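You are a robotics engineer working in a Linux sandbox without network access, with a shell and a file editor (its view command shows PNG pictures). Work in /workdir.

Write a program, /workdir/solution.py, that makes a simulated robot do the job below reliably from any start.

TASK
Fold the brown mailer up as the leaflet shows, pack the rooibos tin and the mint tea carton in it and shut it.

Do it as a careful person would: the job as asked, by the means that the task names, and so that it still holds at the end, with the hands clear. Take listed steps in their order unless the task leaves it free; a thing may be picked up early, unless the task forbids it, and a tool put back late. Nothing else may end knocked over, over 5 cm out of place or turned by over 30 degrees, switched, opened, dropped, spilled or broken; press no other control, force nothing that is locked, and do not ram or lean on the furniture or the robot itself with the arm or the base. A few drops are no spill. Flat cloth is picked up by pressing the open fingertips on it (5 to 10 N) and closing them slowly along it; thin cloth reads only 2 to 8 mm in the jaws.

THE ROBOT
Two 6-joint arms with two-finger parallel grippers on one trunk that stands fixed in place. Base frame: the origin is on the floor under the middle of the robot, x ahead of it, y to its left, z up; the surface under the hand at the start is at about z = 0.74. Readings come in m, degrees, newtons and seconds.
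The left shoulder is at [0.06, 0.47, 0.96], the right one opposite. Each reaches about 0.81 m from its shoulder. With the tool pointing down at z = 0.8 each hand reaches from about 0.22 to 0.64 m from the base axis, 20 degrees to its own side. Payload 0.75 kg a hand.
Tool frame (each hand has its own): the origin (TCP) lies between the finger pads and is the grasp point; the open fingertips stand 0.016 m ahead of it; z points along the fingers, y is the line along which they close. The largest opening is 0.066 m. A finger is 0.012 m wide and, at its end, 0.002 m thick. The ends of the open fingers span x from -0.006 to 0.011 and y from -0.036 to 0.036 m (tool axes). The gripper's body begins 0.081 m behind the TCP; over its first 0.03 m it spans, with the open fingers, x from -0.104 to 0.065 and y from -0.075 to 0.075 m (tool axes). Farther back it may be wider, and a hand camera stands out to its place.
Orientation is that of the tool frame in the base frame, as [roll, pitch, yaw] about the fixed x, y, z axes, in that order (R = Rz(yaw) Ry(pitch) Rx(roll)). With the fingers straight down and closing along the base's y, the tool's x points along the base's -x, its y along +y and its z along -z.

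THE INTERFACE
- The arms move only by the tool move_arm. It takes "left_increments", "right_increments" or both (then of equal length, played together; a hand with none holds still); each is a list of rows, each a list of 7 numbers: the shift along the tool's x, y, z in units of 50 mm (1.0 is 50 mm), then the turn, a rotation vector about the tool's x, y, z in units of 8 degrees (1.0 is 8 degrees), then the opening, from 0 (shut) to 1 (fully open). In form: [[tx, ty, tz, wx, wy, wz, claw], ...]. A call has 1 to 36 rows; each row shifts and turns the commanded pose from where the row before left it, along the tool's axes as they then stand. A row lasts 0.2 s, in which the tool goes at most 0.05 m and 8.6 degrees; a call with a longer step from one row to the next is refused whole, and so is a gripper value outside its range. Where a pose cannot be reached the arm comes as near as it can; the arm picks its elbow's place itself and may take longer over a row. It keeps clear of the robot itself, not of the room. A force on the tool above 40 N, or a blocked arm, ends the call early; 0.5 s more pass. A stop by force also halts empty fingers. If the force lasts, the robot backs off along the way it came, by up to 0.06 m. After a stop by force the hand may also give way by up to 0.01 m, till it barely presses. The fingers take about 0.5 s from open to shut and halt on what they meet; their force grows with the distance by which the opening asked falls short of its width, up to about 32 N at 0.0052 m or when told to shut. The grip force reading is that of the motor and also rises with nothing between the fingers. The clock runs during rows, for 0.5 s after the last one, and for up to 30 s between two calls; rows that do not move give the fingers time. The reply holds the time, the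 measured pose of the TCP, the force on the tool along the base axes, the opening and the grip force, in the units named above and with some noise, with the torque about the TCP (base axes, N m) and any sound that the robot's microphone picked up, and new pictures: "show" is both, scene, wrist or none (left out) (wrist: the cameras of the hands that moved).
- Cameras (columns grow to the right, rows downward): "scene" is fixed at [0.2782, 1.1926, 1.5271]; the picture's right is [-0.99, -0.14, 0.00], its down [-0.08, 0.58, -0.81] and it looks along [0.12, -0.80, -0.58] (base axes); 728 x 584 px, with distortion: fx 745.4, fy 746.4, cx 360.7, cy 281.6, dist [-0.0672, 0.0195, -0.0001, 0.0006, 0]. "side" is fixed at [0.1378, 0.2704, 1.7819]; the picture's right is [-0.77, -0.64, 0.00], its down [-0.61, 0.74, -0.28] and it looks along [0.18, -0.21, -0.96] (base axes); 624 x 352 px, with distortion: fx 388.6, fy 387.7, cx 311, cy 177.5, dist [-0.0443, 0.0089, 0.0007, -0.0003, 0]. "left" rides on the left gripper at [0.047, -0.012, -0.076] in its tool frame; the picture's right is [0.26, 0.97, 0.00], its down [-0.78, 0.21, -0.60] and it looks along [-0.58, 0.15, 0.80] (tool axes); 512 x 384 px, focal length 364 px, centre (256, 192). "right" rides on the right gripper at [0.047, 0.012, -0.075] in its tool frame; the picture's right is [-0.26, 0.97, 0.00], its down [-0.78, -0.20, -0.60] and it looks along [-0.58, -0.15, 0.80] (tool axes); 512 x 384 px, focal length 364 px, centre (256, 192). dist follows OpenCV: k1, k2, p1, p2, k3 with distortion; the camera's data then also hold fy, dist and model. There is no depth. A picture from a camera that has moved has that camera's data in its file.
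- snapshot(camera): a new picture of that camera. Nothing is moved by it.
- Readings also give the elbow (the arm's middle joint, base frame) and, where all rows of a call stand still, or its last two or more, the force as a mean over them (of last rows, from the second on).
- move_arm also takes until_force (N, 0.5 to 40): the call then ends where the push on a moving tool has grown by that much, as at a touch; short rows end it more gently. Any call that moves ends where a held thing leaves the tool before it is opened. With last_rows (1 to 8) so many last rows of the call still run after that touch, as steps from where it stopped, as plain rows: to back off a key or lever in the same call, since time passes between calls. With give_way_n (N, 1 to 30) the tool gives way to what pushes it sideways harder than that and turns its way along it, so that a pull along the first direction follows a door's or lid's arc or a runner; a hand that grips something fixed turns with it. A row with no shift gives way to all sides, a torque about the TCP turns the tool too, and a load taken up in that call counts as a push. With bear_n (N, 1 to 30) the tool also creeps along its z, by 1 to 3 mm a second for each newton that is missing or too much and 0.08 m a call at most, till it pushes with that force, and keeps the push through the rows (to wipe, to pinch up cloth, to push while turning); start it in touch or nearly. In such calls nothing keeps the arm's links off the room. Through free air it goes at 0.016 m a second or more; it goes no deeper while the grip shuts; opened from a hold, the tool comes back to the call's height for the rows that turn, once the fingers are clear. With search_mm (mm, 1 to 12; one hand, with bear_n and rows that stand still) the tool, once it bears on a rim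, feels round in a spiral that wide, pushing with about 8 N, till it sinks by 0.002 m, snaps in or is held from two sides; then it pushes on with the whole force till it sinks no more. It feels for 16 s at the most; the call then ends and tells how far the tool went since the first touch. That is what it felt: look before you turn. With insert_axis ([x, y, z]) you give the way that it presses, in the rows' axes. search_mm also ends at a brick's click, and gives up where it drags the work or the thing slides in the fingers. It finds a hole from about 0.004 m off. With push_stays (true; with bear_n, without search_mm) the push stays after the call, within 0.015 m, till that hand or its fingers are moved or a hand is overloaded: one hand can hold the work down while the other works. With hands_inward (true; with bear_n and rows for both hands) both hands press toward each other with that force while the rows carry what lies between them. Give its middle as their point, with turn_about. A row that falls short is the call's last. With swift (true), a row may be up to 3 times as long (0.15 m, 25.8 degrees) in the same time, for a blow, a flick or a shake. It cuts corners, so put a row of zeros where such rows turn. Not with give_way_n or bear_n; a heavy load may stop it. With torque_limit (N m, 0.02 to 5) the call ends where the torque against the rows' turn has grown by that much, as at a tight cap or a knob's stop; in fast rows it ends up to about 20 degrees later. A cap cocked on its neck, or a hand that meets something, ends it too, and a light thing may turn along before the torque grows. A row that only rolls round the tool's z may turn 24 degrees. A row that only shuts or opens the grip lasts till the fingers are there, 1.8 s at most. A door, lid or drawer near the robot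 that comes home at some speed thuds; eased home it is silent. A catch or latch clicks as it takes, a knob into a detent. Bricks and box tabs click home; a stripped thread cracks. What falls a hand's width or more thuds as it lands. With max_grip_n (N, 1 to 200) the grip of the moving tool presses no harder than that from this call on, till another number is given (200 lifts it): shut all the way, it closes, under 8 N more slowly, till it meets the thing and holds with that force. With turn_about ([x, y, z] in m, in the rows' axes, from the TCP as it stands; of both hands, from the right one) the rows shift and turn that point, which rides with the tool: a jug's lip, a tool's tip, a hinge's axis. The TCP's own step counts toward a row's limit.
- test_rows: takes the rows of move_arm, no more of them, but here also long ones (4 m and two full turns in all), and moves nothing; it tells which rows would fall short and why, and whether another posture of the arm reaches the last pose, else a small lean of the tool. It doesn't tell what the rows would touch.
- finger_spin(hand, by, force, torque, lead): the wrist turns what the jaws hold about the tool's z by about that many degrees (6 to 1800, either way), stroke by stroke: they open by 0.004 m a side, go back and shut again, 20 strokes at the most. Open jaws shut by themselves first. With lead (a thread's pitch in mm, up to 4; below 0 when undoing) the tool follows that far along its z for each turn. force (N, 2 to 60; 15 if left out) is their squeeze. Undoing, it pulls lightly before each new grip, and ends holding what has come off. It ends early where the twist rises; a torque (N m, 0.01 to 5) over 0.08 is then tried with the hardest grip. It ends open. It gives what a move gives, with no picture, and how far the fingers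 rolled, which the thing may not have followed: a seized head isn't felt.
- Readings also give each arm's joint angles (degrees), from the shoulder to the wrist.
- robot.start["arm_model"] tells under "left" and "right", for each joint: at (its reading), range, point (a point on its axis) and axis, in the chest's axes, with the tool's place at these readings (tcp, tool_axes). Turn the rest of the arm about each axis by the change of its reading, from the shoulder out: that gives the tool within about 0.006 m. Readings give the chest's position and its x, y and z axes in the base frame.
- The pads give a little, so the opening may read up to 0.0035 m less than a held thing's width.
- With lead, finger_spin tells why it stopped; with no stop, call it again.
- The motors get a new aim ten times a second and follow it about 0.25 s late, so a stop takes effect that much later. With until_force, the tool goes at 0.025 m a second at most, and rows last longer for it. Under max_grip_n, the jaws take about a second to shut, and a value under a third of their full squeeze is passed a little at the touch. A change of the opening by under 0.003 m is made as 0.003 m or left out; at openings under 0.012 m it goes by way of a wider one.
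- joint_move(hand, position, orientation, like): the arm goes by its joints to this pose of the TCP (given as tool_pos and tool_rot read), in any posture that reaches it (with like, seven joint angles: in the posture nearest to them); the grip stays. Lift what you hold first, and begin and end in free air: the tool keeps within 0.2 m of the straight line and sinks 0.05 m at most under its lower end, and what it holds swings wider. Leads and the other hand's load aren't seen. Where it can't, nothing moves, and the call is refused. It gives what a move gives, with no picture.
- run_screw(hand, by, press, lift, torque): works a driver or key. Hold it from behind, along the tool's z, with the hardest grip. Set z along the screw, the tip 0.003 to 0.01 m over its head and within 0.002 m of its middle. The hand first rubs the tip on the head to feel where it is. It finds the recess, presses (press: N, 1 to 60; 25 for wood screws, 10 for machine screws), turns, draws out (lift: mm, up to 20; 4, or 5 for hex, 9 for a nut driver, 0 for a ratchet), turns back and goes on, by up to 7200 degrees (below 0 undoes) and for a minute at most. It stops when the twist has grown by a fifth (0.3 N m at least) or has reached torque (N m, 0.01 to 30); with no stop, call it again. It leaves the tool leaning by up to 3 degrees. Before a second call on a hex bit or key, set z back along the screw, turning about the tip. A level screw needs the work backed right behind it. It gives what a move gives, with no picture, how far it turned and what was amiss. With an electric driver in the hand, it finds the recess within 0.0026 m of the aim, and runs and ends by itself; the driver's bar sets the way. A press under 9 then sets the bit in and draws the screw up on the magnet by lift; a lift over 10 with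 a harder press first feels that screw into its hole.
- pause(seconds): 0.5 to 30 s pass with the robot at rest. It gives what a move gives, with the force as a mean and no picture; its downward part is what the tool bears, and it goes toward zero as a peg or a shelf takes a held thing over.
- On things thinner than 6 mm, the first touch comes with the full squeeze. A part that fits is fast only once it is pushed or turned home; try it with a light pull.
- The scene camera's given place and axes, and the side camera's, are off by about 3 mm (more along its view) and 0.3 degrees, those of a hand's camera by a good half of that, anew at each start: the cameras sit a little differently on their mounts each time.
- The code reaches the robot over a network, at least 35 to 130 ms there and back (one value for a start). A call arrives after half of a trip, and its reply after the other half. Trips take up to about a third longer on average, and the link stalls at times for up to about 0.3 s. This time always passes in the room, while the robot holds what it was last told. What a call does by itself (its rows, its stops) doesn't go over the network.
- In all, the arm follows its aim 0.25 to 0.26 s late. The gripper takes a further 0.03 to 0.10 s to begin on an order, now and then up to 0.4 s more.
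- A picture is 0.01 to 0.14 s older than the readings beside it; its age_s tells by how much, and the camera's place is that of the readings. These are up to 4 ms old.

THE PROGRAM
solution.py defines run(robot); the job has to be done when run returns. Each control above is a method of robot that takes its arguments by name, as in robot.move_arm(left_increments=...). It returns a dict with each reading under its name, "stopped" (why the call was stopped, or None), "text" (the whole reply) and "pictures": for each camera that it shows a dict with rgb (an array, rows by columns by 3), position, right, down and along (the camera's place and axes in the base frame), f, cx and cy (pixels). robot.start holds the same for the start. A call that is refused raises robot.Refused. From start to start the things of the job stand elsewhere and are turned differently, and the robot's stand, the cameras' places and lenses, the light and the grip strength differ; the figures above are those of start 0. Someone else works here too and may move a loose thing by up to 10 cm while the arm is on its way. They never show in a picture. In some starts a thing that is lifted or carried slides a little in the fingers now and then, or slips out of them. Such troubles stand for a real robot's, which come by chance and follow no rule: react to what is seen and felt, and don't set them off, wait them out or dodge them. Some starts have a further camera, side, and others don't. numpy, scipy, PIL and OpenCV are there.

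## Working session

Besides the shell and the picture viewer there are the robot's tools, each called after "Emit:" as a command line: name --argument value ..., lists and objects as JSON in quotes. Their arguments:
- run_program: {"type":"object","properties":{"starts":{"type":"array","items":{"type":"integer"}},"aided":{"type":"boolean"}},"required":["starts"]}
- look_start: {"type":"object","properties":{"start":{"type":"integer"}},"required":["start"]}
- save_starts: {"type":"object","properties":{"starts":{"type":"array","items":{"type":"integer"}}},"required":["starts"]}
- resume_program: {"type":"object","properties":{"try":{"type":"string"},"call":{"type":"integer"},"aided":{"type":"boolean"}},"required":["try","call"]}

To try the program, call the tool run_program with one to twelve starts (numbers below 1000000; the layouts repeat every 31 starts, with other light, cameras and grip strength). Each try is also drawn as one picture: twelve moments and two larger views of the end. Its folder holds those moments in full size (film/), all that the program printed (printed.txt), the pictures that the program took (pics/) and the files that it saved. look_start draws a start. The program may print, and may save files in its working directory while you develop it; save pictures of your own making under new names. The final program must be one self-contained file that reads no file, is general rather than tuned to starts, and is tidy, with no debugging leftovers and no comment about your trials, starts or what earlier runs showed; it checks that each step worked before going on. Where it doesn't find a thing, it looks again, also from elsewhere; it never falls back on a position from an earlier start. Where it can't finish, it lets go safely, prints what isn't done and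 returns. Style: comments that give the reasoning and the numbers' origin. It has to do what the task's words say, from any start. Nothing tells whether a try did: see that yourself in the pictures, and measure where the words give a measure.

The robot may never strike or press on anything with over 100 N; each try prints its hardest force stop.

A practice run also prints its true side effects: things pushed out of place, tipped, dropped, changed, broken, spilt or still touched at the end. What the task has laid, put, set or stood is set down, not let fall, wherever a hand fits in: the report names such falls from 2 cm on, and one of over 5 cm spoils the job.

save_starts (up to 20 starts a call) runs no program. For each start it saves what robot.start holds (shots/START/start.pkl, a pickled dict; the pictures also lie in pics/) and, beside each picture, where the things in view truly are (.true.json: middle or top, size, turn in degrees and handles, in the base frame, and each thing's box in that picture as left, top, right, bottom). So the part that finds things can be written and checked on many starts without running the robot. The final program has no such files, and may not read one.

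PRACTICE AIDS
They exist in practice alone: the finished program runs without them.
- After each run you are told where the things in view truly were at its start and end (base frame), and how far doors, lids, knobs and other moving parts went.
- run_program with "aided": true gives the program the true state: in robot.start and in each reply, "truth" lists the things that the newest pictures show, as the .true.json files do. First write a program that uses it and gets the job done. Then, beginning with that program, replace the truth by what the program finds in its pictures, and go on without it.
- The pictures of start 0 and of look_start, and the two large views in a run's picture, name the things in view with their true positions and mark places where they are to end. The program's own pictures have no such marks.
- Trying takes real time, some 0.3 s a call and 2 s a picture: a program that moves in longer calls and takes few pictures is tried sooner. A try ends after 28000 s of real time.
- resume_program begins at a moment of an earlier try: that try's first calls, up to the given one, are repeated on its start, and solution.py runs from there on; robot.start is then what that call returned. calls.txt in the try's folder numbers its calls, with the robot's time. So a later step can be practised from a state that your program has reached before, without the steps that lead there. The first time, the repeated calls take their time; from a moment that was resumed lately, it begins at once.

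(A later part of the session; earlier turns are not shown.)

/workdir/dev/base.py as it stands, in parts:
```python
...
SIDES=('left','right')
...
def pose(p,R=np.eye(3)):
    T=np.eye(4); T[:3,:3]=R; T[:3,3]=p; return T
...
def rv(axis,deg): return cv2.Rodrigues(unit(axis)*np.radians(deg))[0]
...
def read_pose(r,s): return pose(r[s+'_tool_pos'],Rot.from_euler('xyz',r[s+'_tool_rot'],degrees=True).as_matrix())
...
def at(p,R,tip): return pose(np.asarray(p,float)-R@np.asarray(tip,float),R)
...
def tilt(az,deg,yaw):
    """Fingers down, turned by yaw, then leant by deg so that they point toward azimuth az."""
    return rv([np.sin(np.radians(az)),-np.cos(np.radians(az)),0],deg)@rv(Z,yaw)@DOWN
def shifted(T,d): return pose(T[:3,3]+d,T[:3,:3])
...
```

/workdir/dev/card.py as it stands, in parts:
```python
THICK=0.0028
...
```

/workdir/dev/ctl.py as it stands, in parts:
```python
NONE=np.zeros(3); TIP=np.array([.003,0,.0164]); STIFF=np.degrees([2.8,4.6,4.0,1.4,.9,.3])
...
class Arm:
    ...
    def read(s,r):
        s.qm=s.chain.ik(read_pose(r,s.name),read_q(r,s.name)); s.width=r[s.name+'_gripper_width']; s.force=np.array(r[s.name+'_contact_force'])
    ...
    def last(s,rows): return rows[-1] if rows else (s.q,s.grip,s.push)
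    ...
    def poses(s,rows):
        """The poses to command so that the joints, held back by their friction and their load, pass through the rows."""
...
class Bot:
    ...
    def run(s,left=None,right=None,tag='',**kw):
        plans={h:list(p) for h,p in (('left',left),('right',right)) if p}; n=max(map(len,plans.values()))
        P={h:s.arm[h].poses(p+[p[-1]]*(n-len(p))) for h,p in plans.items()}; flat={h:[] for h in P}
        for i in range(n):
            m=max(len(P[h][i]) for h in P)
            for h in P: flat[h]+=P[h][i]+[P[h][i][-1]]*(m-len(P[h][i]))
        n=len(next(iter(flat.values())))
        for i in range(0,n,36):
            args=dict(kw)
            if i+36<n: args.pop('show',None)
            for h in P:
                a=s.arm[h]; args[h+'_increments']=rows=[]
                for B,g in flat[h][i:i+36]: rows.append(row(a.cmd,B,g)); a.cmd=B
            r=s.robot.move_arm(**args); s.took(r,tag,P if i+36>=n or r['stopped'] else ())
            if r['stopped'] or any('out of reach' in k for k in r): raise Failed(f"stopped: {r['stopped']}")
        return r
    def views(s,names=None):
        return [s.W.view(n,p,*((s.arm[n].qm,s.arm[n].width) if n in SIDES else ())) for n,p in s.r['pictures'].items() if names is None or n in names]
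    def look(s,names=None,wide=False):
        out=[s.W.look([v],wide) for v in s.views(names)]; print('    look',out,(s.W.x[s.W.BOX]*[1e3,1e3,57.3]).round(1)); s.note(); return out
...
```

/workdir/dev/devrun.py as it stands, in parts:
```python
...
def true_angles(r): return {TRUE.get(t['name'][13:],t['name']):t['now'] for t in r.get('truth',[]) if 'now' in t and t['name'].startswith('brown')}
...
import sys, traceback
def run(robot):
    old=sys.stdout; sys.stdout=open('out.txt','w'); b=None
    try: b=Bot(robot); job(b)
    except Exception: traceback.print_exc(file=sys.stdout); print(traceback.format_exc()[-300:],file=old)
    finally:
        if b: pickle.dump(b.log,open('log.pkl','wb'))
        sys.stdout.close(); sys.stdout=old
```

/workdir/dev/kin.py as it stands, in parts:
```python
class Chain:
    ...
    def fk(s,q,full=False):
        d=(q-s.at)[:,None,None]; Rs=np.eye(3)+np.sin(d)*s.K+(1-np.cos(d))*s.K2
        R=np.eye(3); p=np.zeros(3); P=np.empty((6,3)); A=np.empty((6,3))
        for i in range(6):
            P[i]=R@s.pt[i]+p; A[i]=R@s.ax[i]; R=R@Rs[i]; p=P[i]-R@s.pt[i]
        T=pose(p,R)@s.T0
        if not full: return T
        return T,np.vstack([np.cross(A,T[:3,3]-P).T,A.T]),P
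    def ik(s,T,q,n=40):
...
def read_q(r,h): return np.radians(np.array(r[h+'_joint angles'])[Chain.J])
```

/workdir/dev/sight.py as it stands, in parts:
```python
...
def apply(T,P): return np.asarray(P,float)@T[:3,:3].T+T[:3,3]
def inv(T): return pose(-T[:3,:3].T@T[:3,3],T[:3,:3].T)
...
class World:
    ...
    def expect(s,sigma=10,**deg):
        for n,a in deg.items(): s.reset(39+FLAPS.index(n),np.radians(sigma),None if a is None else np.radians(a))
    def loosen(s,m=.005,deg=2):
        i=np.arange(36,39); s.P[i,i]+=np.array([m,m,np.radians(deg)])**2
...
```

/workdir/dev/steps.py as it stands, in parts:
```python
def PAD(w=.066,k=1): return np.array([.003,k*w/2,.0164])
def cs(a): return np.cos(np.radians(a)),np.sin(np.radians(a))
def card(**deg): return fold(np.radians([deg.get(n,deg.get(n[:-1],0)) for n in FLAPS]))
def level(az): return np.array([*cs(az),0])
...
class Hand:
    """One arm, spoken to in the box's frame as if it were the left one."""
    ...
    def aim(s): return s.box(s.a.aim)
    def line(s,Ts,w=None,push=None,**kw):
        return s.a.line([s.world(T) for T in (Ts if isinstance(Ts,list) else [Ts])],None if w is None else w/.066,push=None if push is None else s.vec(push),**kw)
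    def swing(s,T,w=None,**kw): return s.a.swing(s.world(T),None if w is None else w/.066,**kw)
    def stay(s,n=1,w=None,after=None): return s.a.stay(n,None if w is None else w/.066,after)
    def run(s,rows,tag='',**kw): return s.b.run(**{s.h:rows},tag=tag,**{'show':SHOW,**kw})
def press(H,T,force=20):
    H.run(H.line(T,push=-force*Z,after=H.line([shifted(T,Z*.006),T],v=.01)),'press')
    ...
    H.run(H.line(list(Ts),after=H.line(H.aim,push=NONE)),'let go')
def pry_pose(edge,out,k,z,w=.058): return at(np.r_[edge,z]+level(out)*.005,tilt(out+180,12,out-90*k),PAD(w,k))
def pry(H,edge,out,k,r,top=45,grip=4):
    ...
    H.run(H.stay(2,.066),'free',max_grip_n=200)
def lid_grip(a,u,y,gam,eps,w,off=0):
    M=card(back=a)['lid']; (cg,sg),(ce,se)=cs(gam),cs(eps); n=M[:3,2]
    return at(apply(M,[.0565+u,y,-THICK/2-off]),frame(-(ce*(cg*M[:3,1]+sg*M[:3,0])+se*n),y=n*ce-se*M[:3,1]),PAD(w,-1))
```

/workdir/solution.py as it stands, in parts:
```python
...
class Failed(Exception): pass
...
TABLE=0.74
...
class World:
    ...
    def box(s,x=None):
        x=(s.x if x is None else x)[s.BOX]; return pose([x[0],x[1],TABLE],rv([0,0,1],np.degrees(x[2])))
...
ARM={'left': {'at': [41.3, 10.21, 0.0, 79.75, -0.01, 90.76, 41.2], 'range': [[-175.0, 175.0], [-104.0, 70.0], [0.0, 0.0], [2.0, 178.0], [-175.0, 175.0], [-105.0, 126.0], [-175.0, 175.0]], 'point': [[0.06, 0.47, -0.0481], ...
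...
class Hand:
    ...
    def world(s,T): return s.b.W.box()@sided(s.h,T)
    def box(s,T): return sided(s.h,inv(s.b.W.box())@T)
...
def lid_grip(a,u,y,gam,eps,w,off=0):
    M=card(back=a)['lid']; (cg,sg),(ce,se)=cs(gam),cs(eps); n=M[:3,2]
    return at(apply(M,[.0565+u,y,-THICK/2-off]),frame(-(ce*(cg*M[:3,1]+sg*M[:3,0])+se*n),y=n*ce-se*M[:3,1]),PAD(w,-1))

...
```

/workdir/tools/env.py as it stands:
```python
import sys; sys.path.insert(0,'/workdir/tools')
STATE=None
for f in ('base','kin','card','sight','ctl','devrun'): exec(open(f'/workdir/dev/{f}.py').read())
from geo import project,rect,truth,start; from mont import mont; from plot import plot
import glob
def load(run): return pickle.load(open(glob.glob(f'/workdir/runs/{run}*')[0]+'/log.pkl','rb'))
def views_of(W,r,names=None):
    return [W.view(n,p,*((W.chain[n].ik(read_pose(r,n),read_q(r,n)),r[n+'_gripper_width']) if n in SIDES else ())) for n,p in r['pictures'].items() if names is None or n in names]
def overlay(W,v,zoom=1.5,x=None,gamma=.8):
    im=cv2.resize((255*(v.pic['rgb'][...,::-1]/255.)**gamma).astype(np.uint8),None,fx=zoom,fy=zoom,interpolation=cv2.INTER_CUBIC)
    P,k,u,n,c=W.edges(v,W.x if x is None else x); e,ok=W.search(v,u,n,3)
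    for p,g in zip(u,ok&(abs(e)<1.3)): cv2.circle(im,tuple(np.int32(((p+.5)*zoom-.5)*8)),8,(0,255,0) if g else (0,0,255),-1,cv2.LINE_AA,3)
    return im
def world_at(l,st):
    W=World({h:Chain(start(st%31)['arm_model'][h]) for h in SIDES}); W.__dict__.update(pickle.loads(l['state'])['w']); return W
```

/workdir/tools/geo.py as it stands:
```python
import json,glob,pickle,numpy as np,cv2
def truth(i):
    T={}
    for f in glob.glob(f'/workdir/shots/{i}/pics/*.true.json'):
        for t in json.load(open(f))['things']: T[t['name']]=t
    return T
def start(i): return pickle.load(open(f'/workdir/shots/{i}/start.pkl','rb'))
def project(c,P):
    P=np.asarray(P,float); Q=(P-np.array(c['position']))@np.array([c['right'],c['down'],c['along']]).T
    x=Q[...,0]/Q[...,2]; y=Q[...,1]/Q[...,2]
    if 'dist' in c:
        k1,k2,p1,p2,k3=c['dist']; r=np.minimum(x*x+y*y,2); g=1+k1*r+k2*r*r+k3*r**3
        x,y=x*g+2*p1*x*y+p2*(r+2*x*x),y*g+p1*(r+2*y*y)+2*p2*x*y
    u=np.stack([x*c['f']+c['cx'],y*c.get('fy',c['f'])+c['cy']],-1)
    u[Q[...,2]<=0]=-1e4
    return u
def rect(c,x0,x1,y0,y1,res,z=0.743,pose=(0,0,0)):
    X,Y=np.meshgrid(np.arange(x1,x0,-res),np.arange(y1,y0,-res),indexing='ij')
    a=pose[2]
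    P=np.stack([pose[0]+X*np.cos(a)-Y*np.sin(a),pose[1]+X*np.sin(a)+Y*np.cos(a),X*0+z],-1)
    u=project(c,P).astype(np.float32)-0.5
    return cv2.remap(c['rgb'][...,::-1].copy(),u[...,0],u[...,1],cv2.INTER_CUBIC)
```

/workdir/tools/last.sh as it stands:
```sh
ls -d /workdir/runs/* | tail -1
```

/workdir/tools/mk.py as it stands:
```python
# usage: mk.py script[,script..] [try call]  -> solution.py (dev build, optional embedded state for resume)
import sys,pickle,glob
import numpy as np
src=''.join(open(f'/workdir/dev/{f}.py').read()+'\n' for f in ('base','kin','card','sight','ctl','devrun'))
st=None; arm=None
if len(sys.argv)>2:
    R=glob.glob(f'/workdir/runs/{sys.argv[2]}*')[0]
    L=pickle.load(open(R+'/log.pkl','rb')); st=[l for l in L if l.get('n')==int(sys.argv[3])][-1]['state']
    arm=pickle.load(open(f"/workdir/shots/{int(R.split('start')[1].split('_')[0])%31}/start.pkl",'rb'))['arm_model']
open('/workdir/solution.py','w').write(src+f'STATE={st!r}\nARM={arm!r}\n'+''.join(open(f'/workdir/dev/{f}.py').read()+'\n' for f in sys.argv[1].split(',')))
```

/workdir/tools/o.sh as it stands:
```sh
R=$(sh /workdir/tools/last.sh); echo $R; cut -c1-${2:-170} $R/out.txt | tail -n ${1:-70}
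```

```bash
cd /workdir; cat > tmp/d2.py <<'E'
exec(open('tools/env.py').read()); exec(open('dev/steps.py').read())
import sys
for l in load(sys.argv[1]):
    r=l['r']; W=world_at(l,18); t={x['name']:x for x in r.get('truth',[])}; 
    if 'brown mailer' not in t: continue
    m=t['brown mailer']; B=pose([*m['centre'][:2],.74],rv(Z,m['yaw']+90)); A=true_angles(r)
    q=W.chain['left'].ik(read_pose(r,'left'),read_q(r,'left')); T=inv(B)@W.chain['left'].fk(q+W.x[:6]); w=r['left_gripper_width']
    M=card(**A)['wingL']; tip=apply(T,PAD(w,-1))
    print(l['n'],l['tag'],'tip',(tip*1e3).round(1),'in wing',(apply(inv(M),tip)*1e3).round(1),'tilt %.1f'%np.degrees(np.arccos(-T[2,2])),'w %.1f'%(w*1e3),r['left_grasp_force'],{k:v for k,v in A.items() if abs(v)>.5})
E
python3 tmp/d2.py 024; python3 tmp/d2.py 023
```

```text
10 down tip [185.6 144.3  -0.7] in wing [185.6 144.3  -2.1] tilt 12.3 w 58.0 0.0 {}
11 close 4 0 12 tip [186.5 138.5  -0.4] in wing [186.5 138.5  -1.8] tilt 11.7 w 42.2 1.1 {}
12 pry0 tip [187.2 136.8  -0.7] in wing [187.2 136.8  -2.1] tilt 11.7 w 32.5 1.7 {}
13 pry3 tip [185.8 138.3   3.5] in wing [185.8 138.3  -1.9] tilt 11.2 w 18.5 2.8 {'wingL': 3.7}
14 pry9 tip [184.7 139.    8.8] in wing [184.8 139.4  -1.8] tilt 11.5 w 18.4 2.3 {'wingL': 9.1}
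15 pry18 tip [185.  136.2  16. ] in wing [185.3 137.7  -1.2] tilt 11.4 w 16.2 2.1 {'wingL': 15.0, 'back': 1.2}
16 pry27 tip [184.1 116.6  33. ] in wing [184.1 119.   29.2] tilt 12.1 w 0.0 2.6 {'wingL': 4.5}
17 free tip [183.  148.9  26.1] in wing [183.  150.7  19.8] tilt 12.4 w 65.6 0.0 {'wingL': 4.5}
18 down tip [182.2 152.3  -0.8] in wing [182.2 152.   -7.3] tilt 12.3 w 57.6 0.4 {'wingL': 4.5}
19 close 4 0.007 12 tip [182.1 148.5  -0.7] in wing [182.1 148.1  -7. ] tilt 11.9 w 44.5 0.0 {'wingL': 4.5}
20 pry0 tip [183.4 136.4  -0.2] in wing [183.4 136.2  -4.3] tilt 11.3 w 28.7 2.8 {'wingL': 3.2}
21 pry3 tip [182.3 138.9   2.6] in wing [182.3 138.7  -4.9] tilt 11.3 w 21.8 2.1 {'wingL': 6.7}
22 pry9 tip [184.  134.9   9. ] in wing [184.  135.4  -3.7] tilt 11.4 w 17.2 2.9 {'wingL': 13.5}
23 pry18 tip [181.9 133.7  20. ] in wing [181.9 137.1  -3.7] tilt 11.7 w 13.6 3.3 {'wingL': 25.9}
24 pry27 tip [182.7 121.2  34.9] in wing [182.7 134.8  -1.1] tilt 12.1 w 4.8 4.7 {'wingL': 45.7}
25 free tip [178.3 149.8  22.3] in wing [178.3 153.2   0. ] tilt 12.2 w 66.0 0.0 {'wingL': 18.3}
7 over tip [187.2 145.6  30.5] in wing [187.2 145.6  29.1] tilt 12.1 w 58.0 0.1 {}
8 press tip [188.2 145.1  30.3] in wing [188.2 145.1  28.9] tilt 12.3 w 58.0 0.1 {}
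9 down tip [186.5 146.8  -0.7] in wing [186.5 146.8  -2.1] tilt 12.3 w 58.0 0.3 {}
10 close tip [186.9 139.    1. ] in wing [186.9 139.   -0.8] tilt 12.0 w 40.3 0.6 {}
11 pry tip [186.4 101.1  47. ] in wing [186.4 101.3  45.5] tilt 12.1 w 0.0 9.2 {}
12 free tip [185.3 135.   38.1] in wing [185.3 135.2  36.5] tilt 12.0 w 66.0 0.0 {}
```

```bash
cd /workdir
python3 - <<'E'
import re
s=open('/workdir/dev/steps.py').read()
a=s.index('def pry_pose'); b=s.index('def lid_grip')
s=s[:a]+'''def pry_pose(edge,out,k,z,gap=.005,lean=8): return at(np.r_[edge,z]+level(out)*gap,tilt(out+180,lean,out-90*k),PAD(.066,k))
def pry(H,edge,out,k,r,top=45,force=7,lean=8):
    o=level(out); T=pry_pose(edge,out,k,0,-.001,lean)
    rows=H.line([pry_pose(edge,out,k,z,.005,lean) for z in (.006,0)],.066,push=[NONE,-2*Z],v=.006)
    rows=H.stay(2,after=H.line(T,push=-2*Z-o*force,v=.003,after=H.stay(1,after=rows)))
    for a in np.arange(3,top+1,6):
        c,s=cs(a); rows=H.line(shifted(T,o*r*(c-1)+Z*r*s),push=-force*(o*c+Z*s)+1.5*(Z*c-o*s),after=rows)
    H.run(H.stay(10,after=rows),'pry')
    H.run(H.line([shifted(H.aim,o*.012),shifted(H.aim,o*.035)],push=NONE),'free')
'''+s[b:]
open('/workdir/dev/steps.py','w').write(s)
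E
cat > dev/e17.py <<'E'
def job(b):
    L,R=Hand(b,'left'),Hand(b,'right')
    for H,O,edge,out,r,hp,az in ((L,R,(.186,.1413),90,.0543,(.17,.03),-90),(R,L,(.186,.1413),90,.0543,(.17,.03),-90),(L,R,(0,.2286),90,.067,(0,0),-90),(R,L,(0,.2286),90,.067,(0,0),-90),(L,R,(.082,.1466),90,.0516,(.08,.03),-90),(R,L,(.082,.1466),90,.0516,(.08,.03),-90)):
        hold=at([*hp,.003],tilt(az,12,-90),TIP)
        b.run(**{H.h:H.swing(pry_pose(edge,out,1,.05),.066),O.h:O.swing(shifted(hold,Z*.05),0)},show='both',tag='over'); b.W.loosen(); b.W.expect(2,**true_angles(b.r)); b.look(SIDES)
        press(O,hold); pry(H,edge,out,1,r)
        b.run(**{H.h:H.line(shifted(H.aim,Z*.04)),O.h:O.line([O.aim,shifted(O.aim,Z*.06),shifted(O.aim,Z*.08+Y*.1)],push=NONE)},tag='up')
E
sed -i 's/^def run(robot):/def run(robot):/' dev/devrun.py; python3 tools/mk.py steps,e17 022 6
```

```text
(no output)
```

Emit:
resume_program --try "022_start18" --call 6 --aided true

```text
start 18: the program ran to its end; ended at 129 s after 30 calls; force stops 0; side effects: none; picture: runs/025_start18/film.png
truly, at the start (base frame, m): brown mailer middle [0.304, -0.007, 0.741], turned -88.0 degrees; rooibos tin middle [0.378, 0.31, 0.749], turned -57.0 degrees; brown mailer inside top [0.308, -0.006, 0.743], turned -88.0 degrees; mint tea carton middle [0.396, -0.294, 0.749], turned 32.0 degrees; brown mailer right back ear middle [0.396, -0.123, 0.741], turned to 0.0 degrees (shut 90.0, open 0.0); brown mailer right wall top middle [0.311, -0.171, 0.741], turned to 0.0 degrees (shut 90.0, open 0.0); brown mailer right inner wall middle [0.312, -0.206, 0.741], turned to 0.0 degrees (shut 90.0, open 0.0); brown mailer right outer wall middle [0.31, -0.137, 0.741], turned to -0.0 degrees (shut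 90.0, open 0.0); brown mailer right lid wing middle [0.483, -0.11, 0.741], turned to 0.0 degrees (shut 90.0, open 0.0); brown mailer right front ear middle [0.223, -0.13, 0.741], turned to -0.0 degrees (shut 90.0, open 0.0); brown mailer left inner wall middle [0.296, 0.192, 0.741], turned to 0.0 degrees (shut 90.0, open 0.0); brown mailer back wall middle [0.392, -0.003, 0.741], turned to -0.0 degrees (shut 90.0, open 0.0); brown mailer left wall top middle [0.298, 0.158, 0.741], turned to 0.0 degrees (shut 90.0, open 0.0); brown mailer left back ear middle [0.386, 0.117, 0.741], turned to 0.0 degrees (shut 90.0, open 0.0); brown mailer left outer wall middle [0.299, 0.123, 0.741], turned to -0.0 degrees (shut 90.0, open 0.0); brown mailer lid middle [0.479, 0.0, 0.741], turned to -0.0 degrees (shut 90.0, open 0.0)
truly, at the end (base frame, m): brown mailer middle [0.315, -0.009, 0.742], turned -88.0 degrees; rooibos tin middle [0.378, 0.31, 0.749], turned -57.0 degrees; brown mailer inside top [0.319, -0.008, 0.743], turned -88.0 degrees; mint tea carton middle [0.396, -0.294, 0.749], turned 32.0 degrees; brown mailer left back ear middle [0.398, 0.114, 0.743], turned to 4.3 degrees (shut 90.0, open 0.0); brown mailer right back ear middle [0.405, -0.126, 0.742], turned to 2.2 degrees (shut 90.0, open 0.0); brown mailer left outer wall middle [0.312, 0.121, 0.742], turned to 0.1 degrees (shut 90.0, open 0.0); brown mailer right outer wall middle [0.319, -0.138, 0.742], turned to 0.0 degrees (shut 90.0, open 0.0); brown mailer right wall top middle [0.32, -0.173, 0.742], turned to -0.4 degrees (shut 90.0, open 0.0); brown mailer left wall top middle [0.311, 0.156, 0.742], turned to -0.7 degrees (shut 90.0, open 0.0); brown mailer right lid wing middle [0.493, -0.114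, 0.742], turned to 0.1 degrees (shut 90.0, open 0.0); brown mailer right inner wall middle [0.321, -0.207, 0.749], turned to 15.1 degrees (shut 90.0, open 0.0); brown mailer left lid wing middle [0.487, 0.107, 0.742], turned to 0.3 degrees (shut 90.0, open 0.0); brown mailer left inner wall middle [0.31, 0.19, 0.749], turned to 15.3 degrees (shut 90.0, open 0.0); brown mailer back wall middle [0.403, -0.006, 0.742], turned to -0.0 degrees (shut 90.0, open 0.0); brown mailer lid middle [0.49, -0.004, 0.742], turned to 0.0 degrees (shut 90.0, open 0.0)
truly, parts that move: brown mailer right back ear turns from 90 (shut) to 0 (open) degrees: 0 at the start, 0 to 2.2 on the way, 2.2 at the end; brown mailer right wall top turns from 90 (shut) to 0 (open) degrees: 0 at the start, -0.4 to 14.2 on the way, -0.4 at the end; brown mailer right inner wall turns from 90 (shut) to 0 (open) degrees: 0 at the start, 0 to 37.6 on the way, 15.1 at the end; brown mailer right outer wall turns from 90 (shut) to 0 (open) degrees: -0 at the start, -0 to 0.1 on the way, 0 at the end; brown mailer right lid wing turns from 90 (shut) to 0 (open) degrees: 0 at the start, 0 to 0.2 on the way, 0.1 at the end; brown mailer right front ear turns from 90 (shut) to 0 (open) degrees: -0 at the start, -0 to -0 on the way, 0 at the end; brown mailer left inner wall turns from 90 (shut) to 0 (open) degrees: 0 at the start, 0 to 38.2 on the way, 15.3 at the end; brown mailer back wall turns from 90 (shut) to 0 (open) degrees: -0 at the start, -0 to 0.1 on the way, -0 at the end
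```

```bash
cd /workdir; sh tools/o.sh | grep -v '^#.* up '
```

```text
/workdir/runs/025_start18
#7 over l 190 116 72 e 1 0 1 F -9 6 1 w66 | #7 over r 170 -30 69 e 0 1 -1 F -10 -10 0 w0 | T 304 -7 2 
    look [(14, 14), (39, 45)] [302.5  -9.3   2.3]
#8 press r 172 -33 19 e 2 -2 -1 F 8 8 22 w0 | T 304 -7 2 
#9 pry l 196 107 47 e 7 13 -12 F -12 24 -3 w66 | T 308 -8 1 
#10 free l 191 128 61 e 2 -1 2 F 12 -8 -4 w66 | T 308 -8 1 
#12 over l 172 29 72 e 2 -1 2 F -4 4 2 w0 | #12 over r 191 -115 73 e 2 1 2 F -12 -9 1 w66 | T 308 -7 1 
    look [(44, 48), (13, 13)] [305.7  -7.2   1.3]
#13 press l 174 32 19 e 4 1 0 F -4 6 18 w0 | T 308 -7 1 
#14 pry r 194 -109 42 e 5 -15 -17 F -8 -21 -4 w66 | T 311 -6 2 
#15 free r 191 -129 58 e 2 0 -1 F 14 10 -4 w66 | T 311 -6 2 
#17 over l 5 203 71 e 2 0 0 F 6 -6 -4 w66 | #17 over r 1 -1 69 e 1 -1 -1 F 8 11 -4 w0 | T 311 -7 2 
    look [(3, 3), (97, 118)] [311.3  -7.1   1.8]
#18 press r 4 0 20 e 4 1 0 F 4 7 20 w0 | T 311 -7 2 
#19 pry l 5 173 71 e 2 -5 3 F -2 6 -2 w66 | T 311 -8 2 innerL=38 topL=14
#20 free l 4 211 69 e 1 -2 1 F 6 -6 -4 w66 | T 311 -8 2 innerL=15
#22 over l 2 -1 70 e 2 -1 0 F -6 11 1 w0 | #22 over r 5 -204 71 e 2 -1 0 F 7 7 -4 w66 | T 311 -8 2 innerL=15
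    look [(95, 110), (0, 0)] [311.2  -9.3   2.3]
#23 press l 1 0 19 e 1 -1 -1 F 3 -3 20 w0 | T 311 -8 2 innerL=15
#24 pry r 4 -174 71 e 1 4 2 F -2 -6 -3 w66 | T 311 -8 2 innerR=38 topR=14
#25 free r 3 -212 69 e 0 1 0 F 7 6 -4 w66 | T 311 -8 2 innerL=15 innerR=15
#27 over l 87 121 71 e 2 0 0 F -6 5 2 w66 | #27 over r 81 -30 72 e 1 1 2 F -8 -9 2 w0 | T 311 -8 2 innerL=15
    look [(1, 2), (98, 114)] [309.9  -8.5   1.7]
#28 press r 80 -32 20 e 0 -1 0 F 1 2 21 w0 | T 311 -8 2 innerL=15
#29 pry l 89 111 47 e 4 11 -10 F -7 23 -14 w66 | T 313 -10 1 bearL=4 innerL=15
#30 free l 87 134 58 e 2 -1 0 F 7 -7 -5 w66 | T 313 -10 1 bearL=4 innerL=15
#32 over l 83 30 70 e 3 0 0 F -8 10 1 w0 | #32 over r 86 -121 72 e 1 0 1 F -5 -5 3 w66 | T 313 -10 1 bearL=4 innerR=15
    look [(111, 122), (0, 0)] [311.6 -10.7   1.5]
#33 press l 83 29 19 e 3 -1 0 F 3 -2 21 w0 | T 313 -10 1 bearL=4 innerR=15
#34 pry r 88 -114 44 e 3 -14 -13 F -4 -21 -16 w66 | T 315 -8 2 bearL=4 bearR=2 innerR=15
#35 free r 86 -135 58 e 1 0 1 F 9 8 -5 w66 | T 315 -8 2 bearL=4 bearR=2 innerR=15
```

```bash
cd /workdir; cat >> dev/kin.py <<'E'
BULK=np.array([[(-35,-77,-112),(27,77,-70)],[(-35,-25,-215),(25,25,-112)],[(-112,-22,-150),(-35,22,-93)],[(27,-32,-97),(63,32,-72)]])/1e3
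def hand_boxes(w):
    finger=np.array([[(-26,5,-70),(24,32,-40)],[(-18,3,-40),(17,22,-10)],[(-10,0,-10),(13,12,16)]])/1e3+[0,w/2,0]
    return np.concatenate([BULK,finger,np.sort(finger*[1,-1,1],1)])
_CORNERS=np.array([p for p in np.ndindex(4,4,4) if sum(v in (0,3) for v in p)>=2])/3
def hand_points(w):
    b=hand_boxes(w); return (b[:,None,0]+_CORNERS*(b[:,1]-b[:,0])[:,None]).reshape(-1,3)
def spacing(A,wa,B,wb):
    """Least distance between two hands."""
    def one(A,wa,B,wb):
        D=np.linalg.inv(B)@A; p=(hand_points(wa)@D[:3,:3].T+D[:3,3])[:,None]; b=hand_boxes(wb)
        return np.maximum(b[:,0]-p,p-b[:,1]).max(2).min()
    return min(one(A,wa,B,wb),one(B,wb,A,wa))
E
python3 - <<'E'
s=open('/workdir/dev/ctl.py').read()
s=s.replace("""        P={h:s.arm[h].poses(""","""        s.check(plans,n,tag)
        P={h:s.arm[h].poses(""")
s=s.replace("""    def views(s,names=None):""","""    def check(s,plans,n,tag):
        worst={}
        for i in range(n):
            H=[]
            for h,a in s.arm.items():
                q,g,_=plans[h][min(i,len(plans[h])-1)] if h in plans else a.last([]); T=a.chain.fk(q+a.off); H+=[T,g*.066]
                p=apply(T,hand_points(g*.066)); d=np.maximum(p[:,0]-.178,np.maximum(p[:,2]-.833,.783-p[:,2])).min()
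                worst[h+' stand']=min(worst.get(h+' stand',1),d); worst[h+' table']=min(worst.get(h+' table',1),p[:len(BULK)*len(_CORNERS),2].min()-TABLE)
            worst['hands']=min(worst.get('hands',1),spacing(*H))
        for k,d in worst.items():
            if d<.008: print(f'   CLOSE {tag}: {k} {d*1e3:.0f}')
            if d<-.002: raise Failed(f'{tag}: {k} would collide')
    def views(s,names=None):""")
open('/workdir/dev/ctl.py','w').write(s)
s=open('/workdir/dev/devrun.py').read()
s=s.replace("except Exception: traceback.print_exc(file=sys.stdout); print(traceback.format_exc()[-300:],file=old)","except Exception as e: print('EXC',repr(e)[:200],[f'{f.name}:{f.lineno}' for f in traceback.extract_tb(e.__traceback__)][1:6])")
open('/workdir/dev/devrun.py','w').write(s)
E
cat > tools/dry.py <<'E'
# dry run of solution.py against a perfect fake robot: catches reach / clearance / syntax errors. usage: dry.py try call
import sys,pickle,glob,numpy as np,os
os.chdir('/workdir/tmp'); G={}; exec(open('/workdir/solution.py').read(),G)
L=pickle.load(open(glob.glob(f'/workdir/runs/{sys.argv[1]}*')[0]+'/log.pkl','rb')); r0=[l for l in L if l.get('n')==int(sys.argv[2])][-1]['r']
Bot=G['Bot']
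def run(s,left=None,right=None,tag='',**kw):
    plans={h:list(p) for h,p in (('left',left),('right',right)) if p}; n=max(map(len,plans.values())); s.check(plans,n,tag)
    for h,p in plans.items():
        a=s.arm[h]; Q=np.degrees([x[0] for x in p]); jump=np.abs(np.diff(np.vstack([np.degrees(a.q),Q]),axis=0)).max(); a.poses(p); a.qm=a.q.copy(); a.width=max(a.grip*.066,.002)
        print(tag,h[0],len(p),'rows q',Q[-1].round().astype(int),'min|q5| %.0f jump %.0f'%(np.abs(Q[:,4]).min(),jump))
    return s.r
Bot.run=run; Bot.look=lambda s,*a,**k:None; Bot.note=lambda s:None; Bot.settle=lambda s,*a,**k:None
class R: start=r0
G['job'](Bot(R))
E
cat > dev/e16.py <<'E'
def job(b):
    L,R=Hand(b,'left'),Hand(b,'right'); edge=(.186,.1413)
    hold=at([.17,.03,.003],tilt(-90,12,90),TIP)
    b.run(left=L.swing(pry_pose(edge,90,1,.03),.066),right=R.swing(shifted(hold,Z*.05),0),show='both',tag='over')
    press(R,hold)
    pry(L,edge,90,1,.0543,52)
    hold=at([-.01,0,.003],tilt(0,0,180),TIP); T=lid_grip(0,.095,.165,0,35,.066,-.008)
    b.run(left=L.swing(shifted(T,np.array([-.02,.03,.08])),after=L.line(shifted(L.aim,np.array([-.04,.04,.05])))),right=R.swing(shifted(hold,Z*.04),.066,after=R.line([R.aim,shifted(R.aim,np.array([-.02,.02,.06]))],push=NONE)),tag='turn',show='both')
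    b.W.loosen(); b.W.expect(8,wingL=28); b.look()
    press(R,hold)
    L.run(L.line([T],v=.015),'behind')
    L.run(L.line([lid_grip(0,.09,.125,0,35,.066,-.005),lid_grip(0,.086,.102,0,35,.066,-.005)],v=.008),'under')
    K=np.array([(0,.086,.102,0,35,.066),(15,.084,.087,15,33,.066),(30,.084,.08,22,24,.05),(45,.084,.079,25,14,.03),(60,.084,.079,25,6,.016),(80,.084,.079,25,0,.014)])
    P=lambda a:[np.interp(a,K[:,0],K[:,i]) for i in range(6)]
    for a0,a1 in ((3,15),(18,30),(33,45),(48,60),(63,80)):
        rows=None
        for a in np.arange(a0,a1+1,3): rows=L.line(lid_grip(*P(a)),P(a)[5],after=rows,v=.008,push=L.box(L.world(card(back=a)['back']))[:3,2]*np.interp(a,[0,20,40,80],[0,1.8,1.8,3.5]))
        L.run(rows,f'a{a1}')
E
python3 tools/mk.py steps,e16 022 6; python3 tools/dry.py 022 6 2>&1 | tail -22
```

```text
over l 20 rows q [37 49 66  8 61 34] min|q5| 61 jump 6
over r 33 rows q [ 42  56  49  12  68 130] min|q5| 62 jump 7
press r 10 rows q [ 42  60  49  13  63 129] min|q5| 63 jump 1
pry l 30 rows q [39 51 58  7 66 37] min|q5| 57 jump 1
free l 3 rows q [36 46 68  8 61 34] min|q5| 61 jump 6
turn l 33 rows q [ 18  25 114  79  51 139] min|q5| 51 jump 5
turn r 48 rows q [  63   43   74    2   63 -117] min|q5| 62 jump 6
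press r 9 rows q [  63   48   74    2   58 -117] min|q5| 58 jump 1
behind l 6 rows q [ 21  41 106  87  49 131] min|q5| 49 jump 3
under l 9 rows q [ 29  43 100  91  44 135] min|q5| 44 jump 1
a15 l 5 rows q [ 31  42  98  84  46 131] min|q5| 45 jump 2
a30 l 5 rows q [ 30  41 100  89  50 111] min|q5| 47 jump 4
a45 l 5 rows q [ 29  40 103  92  54  89] min|q5| 51 jump 5
a60 l 5 rows q [ 29  39 107  96  56  68] min|q5| 55 jump 5
a80 l 6 rows q [ 31  35 114 103  54  44] min|q5| 54 jump 4
```

Emit:
resume_program --try "022_start18" --call 6 --aided true

```text
start 18: the program ran to its end; ended at 64 s after 14 calls; force stops 0; side effects: mailer is still touched; mailer lid is still touched; picture: runs/026_start18/film.png
truly, at the start (base frame, m): brown mailer middle [0.304, -0.007, 0.741], turned -88.0 degrees; rooibos tin middle [0.378, 0.31, 0.749], turned -57.0 degrees; brown mailer inside top [0.308, -0.006, 0.743], turned -88.0 degrees; mint tea carton middle [0.396, -0.294, 0.749], turned 32.0 degrees; brown mailer right back ear middle [0.396, -0.123, 0.741], turned to 0.0 degrees (shut 90.0, open 0.0); brown mailer right wall top middle [0.311, -0.171, 0.741], turned to 0.0 degrees (shut 90.0, open 0.0); brown mailer right inner wall middle [0.312, -0.206, 0.741], turned to 0.0 degrees (shut 90.0, open 0.0); brown mailer right outer wall middle [0.31, -0.137, 0.741], turned to -0.0 degrees (shut 90.0, open 0.0); brown mailer right lid wing middle [0.483, -0.11, 0.741], turned to 0.0 degrees (shut 90.0, open 0.0); brown mailer right front ear middle [0.223, -0.13, 0.741], turned to -0.0 degrees (shut 90.0, open 0.0); brown mailer left inner wall middle [0.296, 0.192, 0.741], turned to 0.0 degrees (shut 90.0, open 0.0); brown mailer back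 wall middle [0.392, -0.003, 0.741], turned to -0.0 degrees (shut 90.0, open 0.0); brown mailer left wall top middle [0.298, 0.158, 0.741], turned to 0.0 degrees (shut 90.0, open 0.0); brown mailer left back ear middle [0.386, 0.117, 0.741], turned to 0.0 degrees (shut 90.0, open 0.0); brown mailer left outer wall middle [0.299, 0.123, 0.741], turned to -0.0 degrees (shut 90.0, open 0.0); brown mailer lid middle [0.479, 0.0, 0.741], turned to -0.0 degrees (shut 90.0, open 0.0)
truly, at the end (base frame, m): brown mailer middle [0.304, -0.007, 0.741], turned -89.0 degrees; rooibos tin middle [0.378, 0.31, 0.749], turned -57.0 degrees; brown mailer inside top [0.308, -0.007, 0.743], turned -89.0 degrees; mint tea carton middle [0.396, -0.294, 0.749], turned 32.0 degrees; brown mailer left lid wing middle [0.375, 0.103, 0.859], turned to 19.0 degrees (shut 90.0, open 0.0); brown mailer left back ear middle [0.365, 0.114, 0.771], turned to 0.1 degrees (shut 90.0, open 0.0); brown mailer back wall middle [0.367, -0.006, 0.772], turned to 76.7 degrees (shut 90.0, open 0.0); brown mailer front wall middle [0.216, -0.009, 0.742], turned to 0.1 degrees (shut 90.0, open 0.0); brown mailer lid middle [0.384, -0.005, 0.857], turned to 3.1 degrees (shut 90.0, open 0.0); brown mailer left outer wall middle [0.301, 0.123, 0.741], turned to 0.0 degrees (shut 90.0, open 0.0); brown mailer right outer wall middle [0.306, -0.137, 0.742], turned to 0.1 degrees (shut 90.0, open 0.0); brown mailer left wall top middle [0.3, 0.158, 0.742], turned to -0.0 degrees (shut 90.0, open 0.0); brown mailer right back ear middle [0.369, -0.126, 0.771], turned to 0.1 degrees (shut 90.0, open 0.0); brown mailer right front ear middle [0.219, -0.129, 0.742], turned to 0.0 degrees (shut 90.0, open 0.0);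 brown mailer left front ear middle [0.215, 0.111, 0.742], turned to 0.0 degrees (shut 90.0, open 0.0); brown mailer tuck flap middle [0.399, -0.005, 0.938], turned to 0.1 degrees (shut 90.0, open 0.0)
truly, parts that move: brown mailer right back ear turns from 90 (shut) to 0 (open) degrees: 0 at the start, 0 to 0.1 on the way, 0.1 at the end; brown mailer right wall top turns from 90 (shut) to 0 (open) degrees: 0 at the start, 0 to 0 on the way, -0 at the end; brown mailer right inner wall turns from 90 (shut) to 0 (open) degrees: 0 at the start, 0 to 0 on the way, 0 at the end; brown mailer right outer wall turns from 90 (shut) to 0 (open) degrees: -0 at the start, -0 to 0.1 on the way, 0.1 at the end; brown mailer right lid wing turns from 90 (shut) to 0 (open) degrees: 0 at the start, 0 to 0.2 on the way, 0.2 at the end; brown mailer right front ear turns from 90 (shut) to 0 (open) degrees: -0 at the start, -0 to -0 on the way, 0 at the end; brown mailer left inner wall turns from 90 (shut) to 0 (open) degrees: 0 at the start, 0 to 0 on the way, -0 at the end; brown mailer back wall turns from 90 (shut) to 0 (open) degrees: -0 at the start, -0 to 76.7 on the way, 76.7 at the end
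```

```bash
cd /workdir; sh tools/o.sh
```

```text
/workdir/runs/026_start18
#7 over l 193 114 52 e 4 -2 1 F -9 6 1 w66 | #7 over r 170 -34 72 e 0 2 3 F -3 -2 2 w0 | T 304 -7 2 
#8 press r 169 -37 18 e -1 0 -1 F 2 3 21 w0 | T 304 -7 2 
#9 pry l 189 87 62 e 0 -3 -1 F -11 14 6 w66 | T 305 -7 2 wingL=51
#10 free l 190 124 64 e 1 -1 1 F 11 -9 -3 w66 | T 305 -7 2 wingL=24
#12 turn l 129 189 125 e 0 -1 0 F 6 -2 -5 w66 | #12 turn r -12 -2 59 e 1 -2 0 F 6 11 -5 w66 | T 304 -7 1 wingL=24
    look [(497, 566), (52, 55), (312, 355)] [304.   -6.8   1.5]
#13 press r -12 -2 19 e 1 -2 -1 F 5 7 26 w66 | T 304 -7 1 wingL=24
#14 behind l 149 158 44 e 1 -1 0 F -8 3 4 w66 | T 304 -7 1 wingL=24
#15 under l 141 96 41 e 2 -1 -1 F -7 5 5 w66 | T 304 -7 1 wingL=26
#16 a15 l 134 88 52 e 5 5 -5 F -1 6 -8 w66 | T 304 -7 1 back=8 lid=2 wingL=36
#17 a30 l 124 91 64 e 6 6 -5 F 11 -1 -10 w51 | T 304 -7 1 back=23 lid=5 wingL=28
#18 a45 l 111 94 74 e 5 3 -2 F 10 0 -10 w30 | T 304 -7 1 back=41 lid=5 wingL=25
#19 a60 l 97 96 82 e 3 2 0 F 9 -4 -9 w16 | T 304 -7 1 back=57 lid=4 wingL=25
#20 a80 l 70 95 90 e 1 0 1 F 7 0 -6 w15 | T 304 -7 1 back=77 lid=3 wingL=19
```

```bash
cd /workdir; cat > dev/e18.py <<'E'
WATCH=pose([0,.25,.12],tilt(-90,25,-90))
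def bend(a):
    N=.42*np.radians(.45*a)/.084; c,s=cs(a); P=min(12,N*s/max(-c,1e-3))
    return N*np.array([-s,0,c])-P*np.array([c,0,s])
def job(b):
    L,R=Hand(b,'left'),Hand(b,'right')
    G=lambda a,w=THICK,y=.079:lid_grip(a,.084,y,25+3*max(a-110,0)/36,np.interp(a,[110,130,146],[0,-8,-18]),w)
    L.run(L.line(G(84,.014),push=bend(84)*X),'up'); L.run(L.stay(2,0,after=L.line(G(84),0)),'grasp')
    L.run(L.line(G(86),push=bend(86)),'down')
    R.run(R.swing(WATCH,after=R.line([R.aim,shifted(R.aim,Z*.03),shifted(R.aim,np.array([-.01,.22,.08]))],push=NONE)),'leave')
    for A in ((90,95,100,105,110),(115,120,125,130),(134,138,142,146)):
        L.run(L.line([G(a) for a in A],push=[bend(a) for a in A]),f'a{A[-1]}')
    L.run(L.stay(25),'wait')
    A=np.arange(140,89,-10); L.run(L.line([G(a) for a in A],push=[bend(a)*max(.3,(a-88)/58) for a in A]),'back')
    L.run(L.stay(2,.04,after=L.line(L.aim,push=NONE)),'open')
    L.run(L.line(L.aim@pose([0,0,-.08])),'out')
    b.run(left=L.swing(WATCH),right=R.stay(1),tag='watch',show='both')
E
python3 tools/mk.py steps,e18 026 20; python3 tools/dry.py 026 20 2>&1 | tail -22
```

```text
up l 2 rows q [ 33  34 117 106  53  36] min|q5| 53 jump 4
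grasp l 3 rows q [ 32  34 116 105  53  37] min|q5| 53 jump 1
down l 3 rows q [ 33  34 117 107  53  34] min|q5| 53 jump 1
leave r 32 rows q [ 26   3 133  40  39 -91] min|q5| 39 jump 7
a110 l 5 rows q [ 40  31 129 134  52  -8] min|q5| 51 jump 9
a130 l 4 rows q [ 45  31 133 143  52 -36] min|q5| 52 jump 7
a146 l 4 rows q [ 49  31 134 150  46 -56] min|q5| 46 jump 5
wait l 25 rows q [ 49  31 134 150  46 -56] min|q5| 46 jump 0
back l 12 rows q [ 34  33 119 111  52  27] min|q5| 47 jump 9
open l 3 rows q [ 34  33 119 111  52  27] min|q5| 52 jump 0
out l 4 rows q [ 23  23 128 100  56  30] min|q5| 53 jump 3
watch l 29 rows q [ 31   1 135  38  36 -89] min|q5| 36 jump 4
watch r 1 rows q [ 26   3 133  40  39 -91] min|q5| 39 jump 0
```

Emit:
resume_program --try "026_start18" --call 20 --aided true

```text
start 18: the program ran to its end; ended at 99 s after 12 calls; force stops 0; side effects: none; picture: runs/027_start18/film.png
truly, at the start (base frame, m): brown mailer middle [0.304, -0.007, 0.741], turned -88.0 degrees; rooibos tin middle [0.378, 0.31, 0.749], turned -57.0 degrees; brown mailer inside top [0.308, -0.006, 0.743], turned -88.0 degrees; mint tea carton middle [0.396, -0.294, 0.749], turned 32.0 degrees; brown mailer right back ear middle [0.396, -0.123, 0.741], turned to 0.0 degrees (shut 90.0, open 0.0); brown mailer right wall top middle [0.311, -0.171, 0.741], turned to 0.0 degrees (shut 90.0, open 0.0); brown mailer right inner wall middle [0.312, -0.206, 0.741], turned to 0.0 degrees (shut 90.0, open 0.0); brown mailer right outer wall middle [0.31, -0.137, 0.741], turned to -0.0 degrees (shut 90.0, open 0.0); brown mailer right lid wing middle [0.483, -0.11, 0.741], turned to 0.0 degrees (shut 90.0, open 0.0); brown mailer right front ear middle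 [0.223, -0.13, 0.741], turned to -0.0 degrees (shut 90.0, open 0.0); brown mailer left inner wall middle [0.296, 0.192, 0.741], turned to 0.0 degrees (shut 90.0, open 0.0); brown mailer back wall middle [0.392, -0.003, 0.741], turned to -0.0 degrees (shut 90.0, open 0.0); brown mailer left wall top middle [0.298, 0.158, 0.741], turned to 0.0 degrees (shut 90.0, open 0.0); brown mailer left back ear middle [0.386, 0.117, 0.741], turned to 0.0 degrees (shut 90.0, open 0.0); brown mailer left outer wall middle [0.299, 0.123, 0.741], turned to -0.0 degrees (shut 90.0, open 0.0); brown mailer lid middle [0.479, 0.0, 0.741], turned to -0.0 degrees (shut 90.0, open 0.0)
truly, at the end (base frame, m): brown mailer middle [0.308, -0.006, 0.741], turned -89.0 degrees; rooibos tin middle [0.378, 0.31, 0.749], turned -57.0 degrees; brown mailer inside top [0.312, -0.006, 0.743], turned -89.0 degrees; mint tea carton middle [0.396, -0.294, 0.749], turned 32.0 degrees; brown mailer left inner wall middle [0.303, 0.193, 0.742], turned to 0.0 degrees (shut 90.0, open 0.0); brown mailer right inner wall middle [0.313, -0.205, 0.742], turned to -0.0 degrees (shut 90.0, open 0.0); brown mailer left wall top middle [0.304, 0.159, 0.742], turned to 0.2 degrees (shut 90.0, open 0.0); brown mailer right wall top middle [0.312, -0.171, 0.742], turned to -0.0 degrees (shut 90.0, open 0.0); brown mailer right lid wing middle [0.386, -0.114, 0.858], turned to 0.2 degrees (shut 90.0, open 0.0); brown mailer left lid wing middle [0.379, 0.106, 0.859], turned to 3.2 degrees (shut 90.0, open 0.0); brown mailer right outer wall middle [0.311, -0.136, 0.742], turned to 0.1 degrees (shut 90.0, open 0.0); brown mailer left outer wall middle [0.305, 0.124, 0.742], turned to 0.2 degrees (shut 90.0, open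 0.0); brown mailer right back ear middle [0.373, -0.124, 0.771], turned to -1.3 degrees (shut 90.0, open 0.0); brown mailer left back ear middle [0.367, 0.115, 0.771], turned to -0.9 degrees (shut 90.0, open 0.0); brown mailer left front ear middle [0.219, 0.112, 0.742], turned to 1.2 degrees (shut 90.0, open 0.0); brown mailer right front ear middle [0.225, -0.128, 0.742], turned to 0.0 degrees (shut 90.0, open 0.0)
truly, parts that move: brown mailer right back ear turns from 90 (shut) to 0 (open) degrees: 0 at the start, -1.3 to 0.1 on the way, -1.3 at the end; brown mailer right wall top turns from 90 (shut) to 0 (open) degrees: 0 at the start, 0 to 0 on the way, -0 at the end; brown mailer right inner wall turns from 90 (shut) to 0 (open) degrees: 0 at the start, 0 to 0 on the way, -0 at the end; brown mailer right outer wall turns from 90 (shut) to 0 (open) degrees: -0 at the start, -0 to 0.1 on the way, 0.1 at the end; brown mailer right lid wing turns from 90 (shut) to 0 (open) degrees: 0 at the start, 0 to 0.2 on the way, 0.2 at the end; brown mailer right front ear turns from 90 (shut) to 0 (open) degrees: -0 at the start, -0 to -0 on the way, 0 at the end; brown mailer left inner wall turns from 90 (shut) to 0 (open) degrees: 0 at the start, 0 to 0 on the way, 0 at the end; brown mailer back wall turns from 90 (shut) to 0 (open) degrees: -0 at the start, -0 to 141.9 on the way, 83.5 at the end
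```

```bash
cd /workdir; sh tools/o.sh
```

```text
/workdir/runs/027_start18
#21 up l 58 95 90 e -2 0 0 F 10 -3 -7 w13 | T 304 -7 1 back=85 lid=2 wingL=16
#22 grasp l 65 93 89 e -1 -2 0 F -2 5 5 w2 | T 304 -7 1 back=84 wingL=5
#23 down l 61 93 90 e -1 -2 0 F 11 -8 4 w2 | T 304 -7 1 back=86 wingL=5
#24 leave r 0 -250 120 e 0 0 0 F 8 5 -3 w66 | T 303 -6 1 back=86 wingL=5
#25 a110 l 26 95 85 e 0 0 0 F 3 -6 8 w2 | T 302 -6 1 back=108 lid=3 wingL=4
#26 a130 l 2 99 65 e 0 3 -6 F -1 0 13 w3 | T 306 -3 -3 back=136 lid=-4 wingL=-5
#27 a146 l -5 98 58 e 9 4 3 F 6 1 3 w4 | T 305 -3 -3 back=140 bearL=-6 lid=7 wingL=-14
#28 wait l -8 98 57 e 6 4 1 F 4 -1 2 w4 | T 303 -3 -3 back=142 bearL=-12 lid=6 wingL=-14
#29 back l 58 93 89 e 2 -2 0 F -4 1 10 w2 | T 310 -9 -2 TILT3 back=98 lid=-6 outerL=2 wingL=5
#30 open l 60 95 88 e 3 0 -2 F -6 2 4 w40 | T 311 -9 -1 back=84 wingL=3
#31 out l 58 166 123 e 2 -2 -1 F 6 -3 -8 w40 | T 308 -6 1 wingL=3
#32 watch l 2 250 119 e 2 0 -1 F 8 -4 -4 w40 | #32 watch r 2 -249 120 e 2 1 0 F -4 -2 1 w66 | T 308 -6 1 wingL=3
```

```bash
cd /workdir
python3 tools/pics.py 28:r,28:s,32:l,32:r,32:s,26:l 3 .8
```

```text
Traceback (most recent call last):
  File "/workdir/tools/pics.py", line 6, in <module>
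    n,c=it.split(':'); l=L[int(n)]; p=l['r']['pictures'][dict(l='left',r='right',s='scene',d='side')[c]]; im=p['rgb'][...,::-1]
                                      ~~~~~~~~~~~~~~~~~~^^^^^^^^^^^^^^^^^^^^^^^^^^^^^^^^^^^^^^^^^^^^^^^^
KeyError: 'right'
```

View /workdir/tmp/v.png

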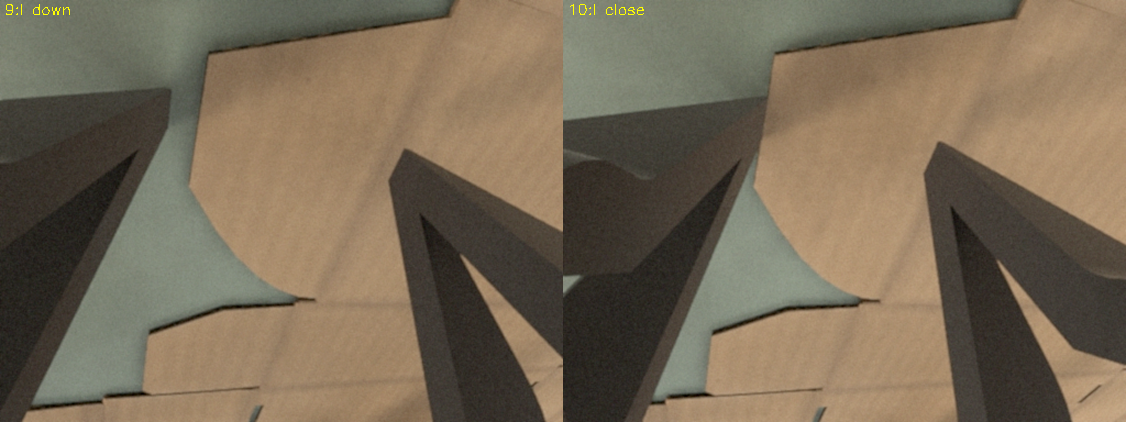

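```bash
cd /workdir; python3 tools/pics.py 24:r,28:s,32:l,32:r,32:s,26:l 3 .8
```

```text
(no output)
```

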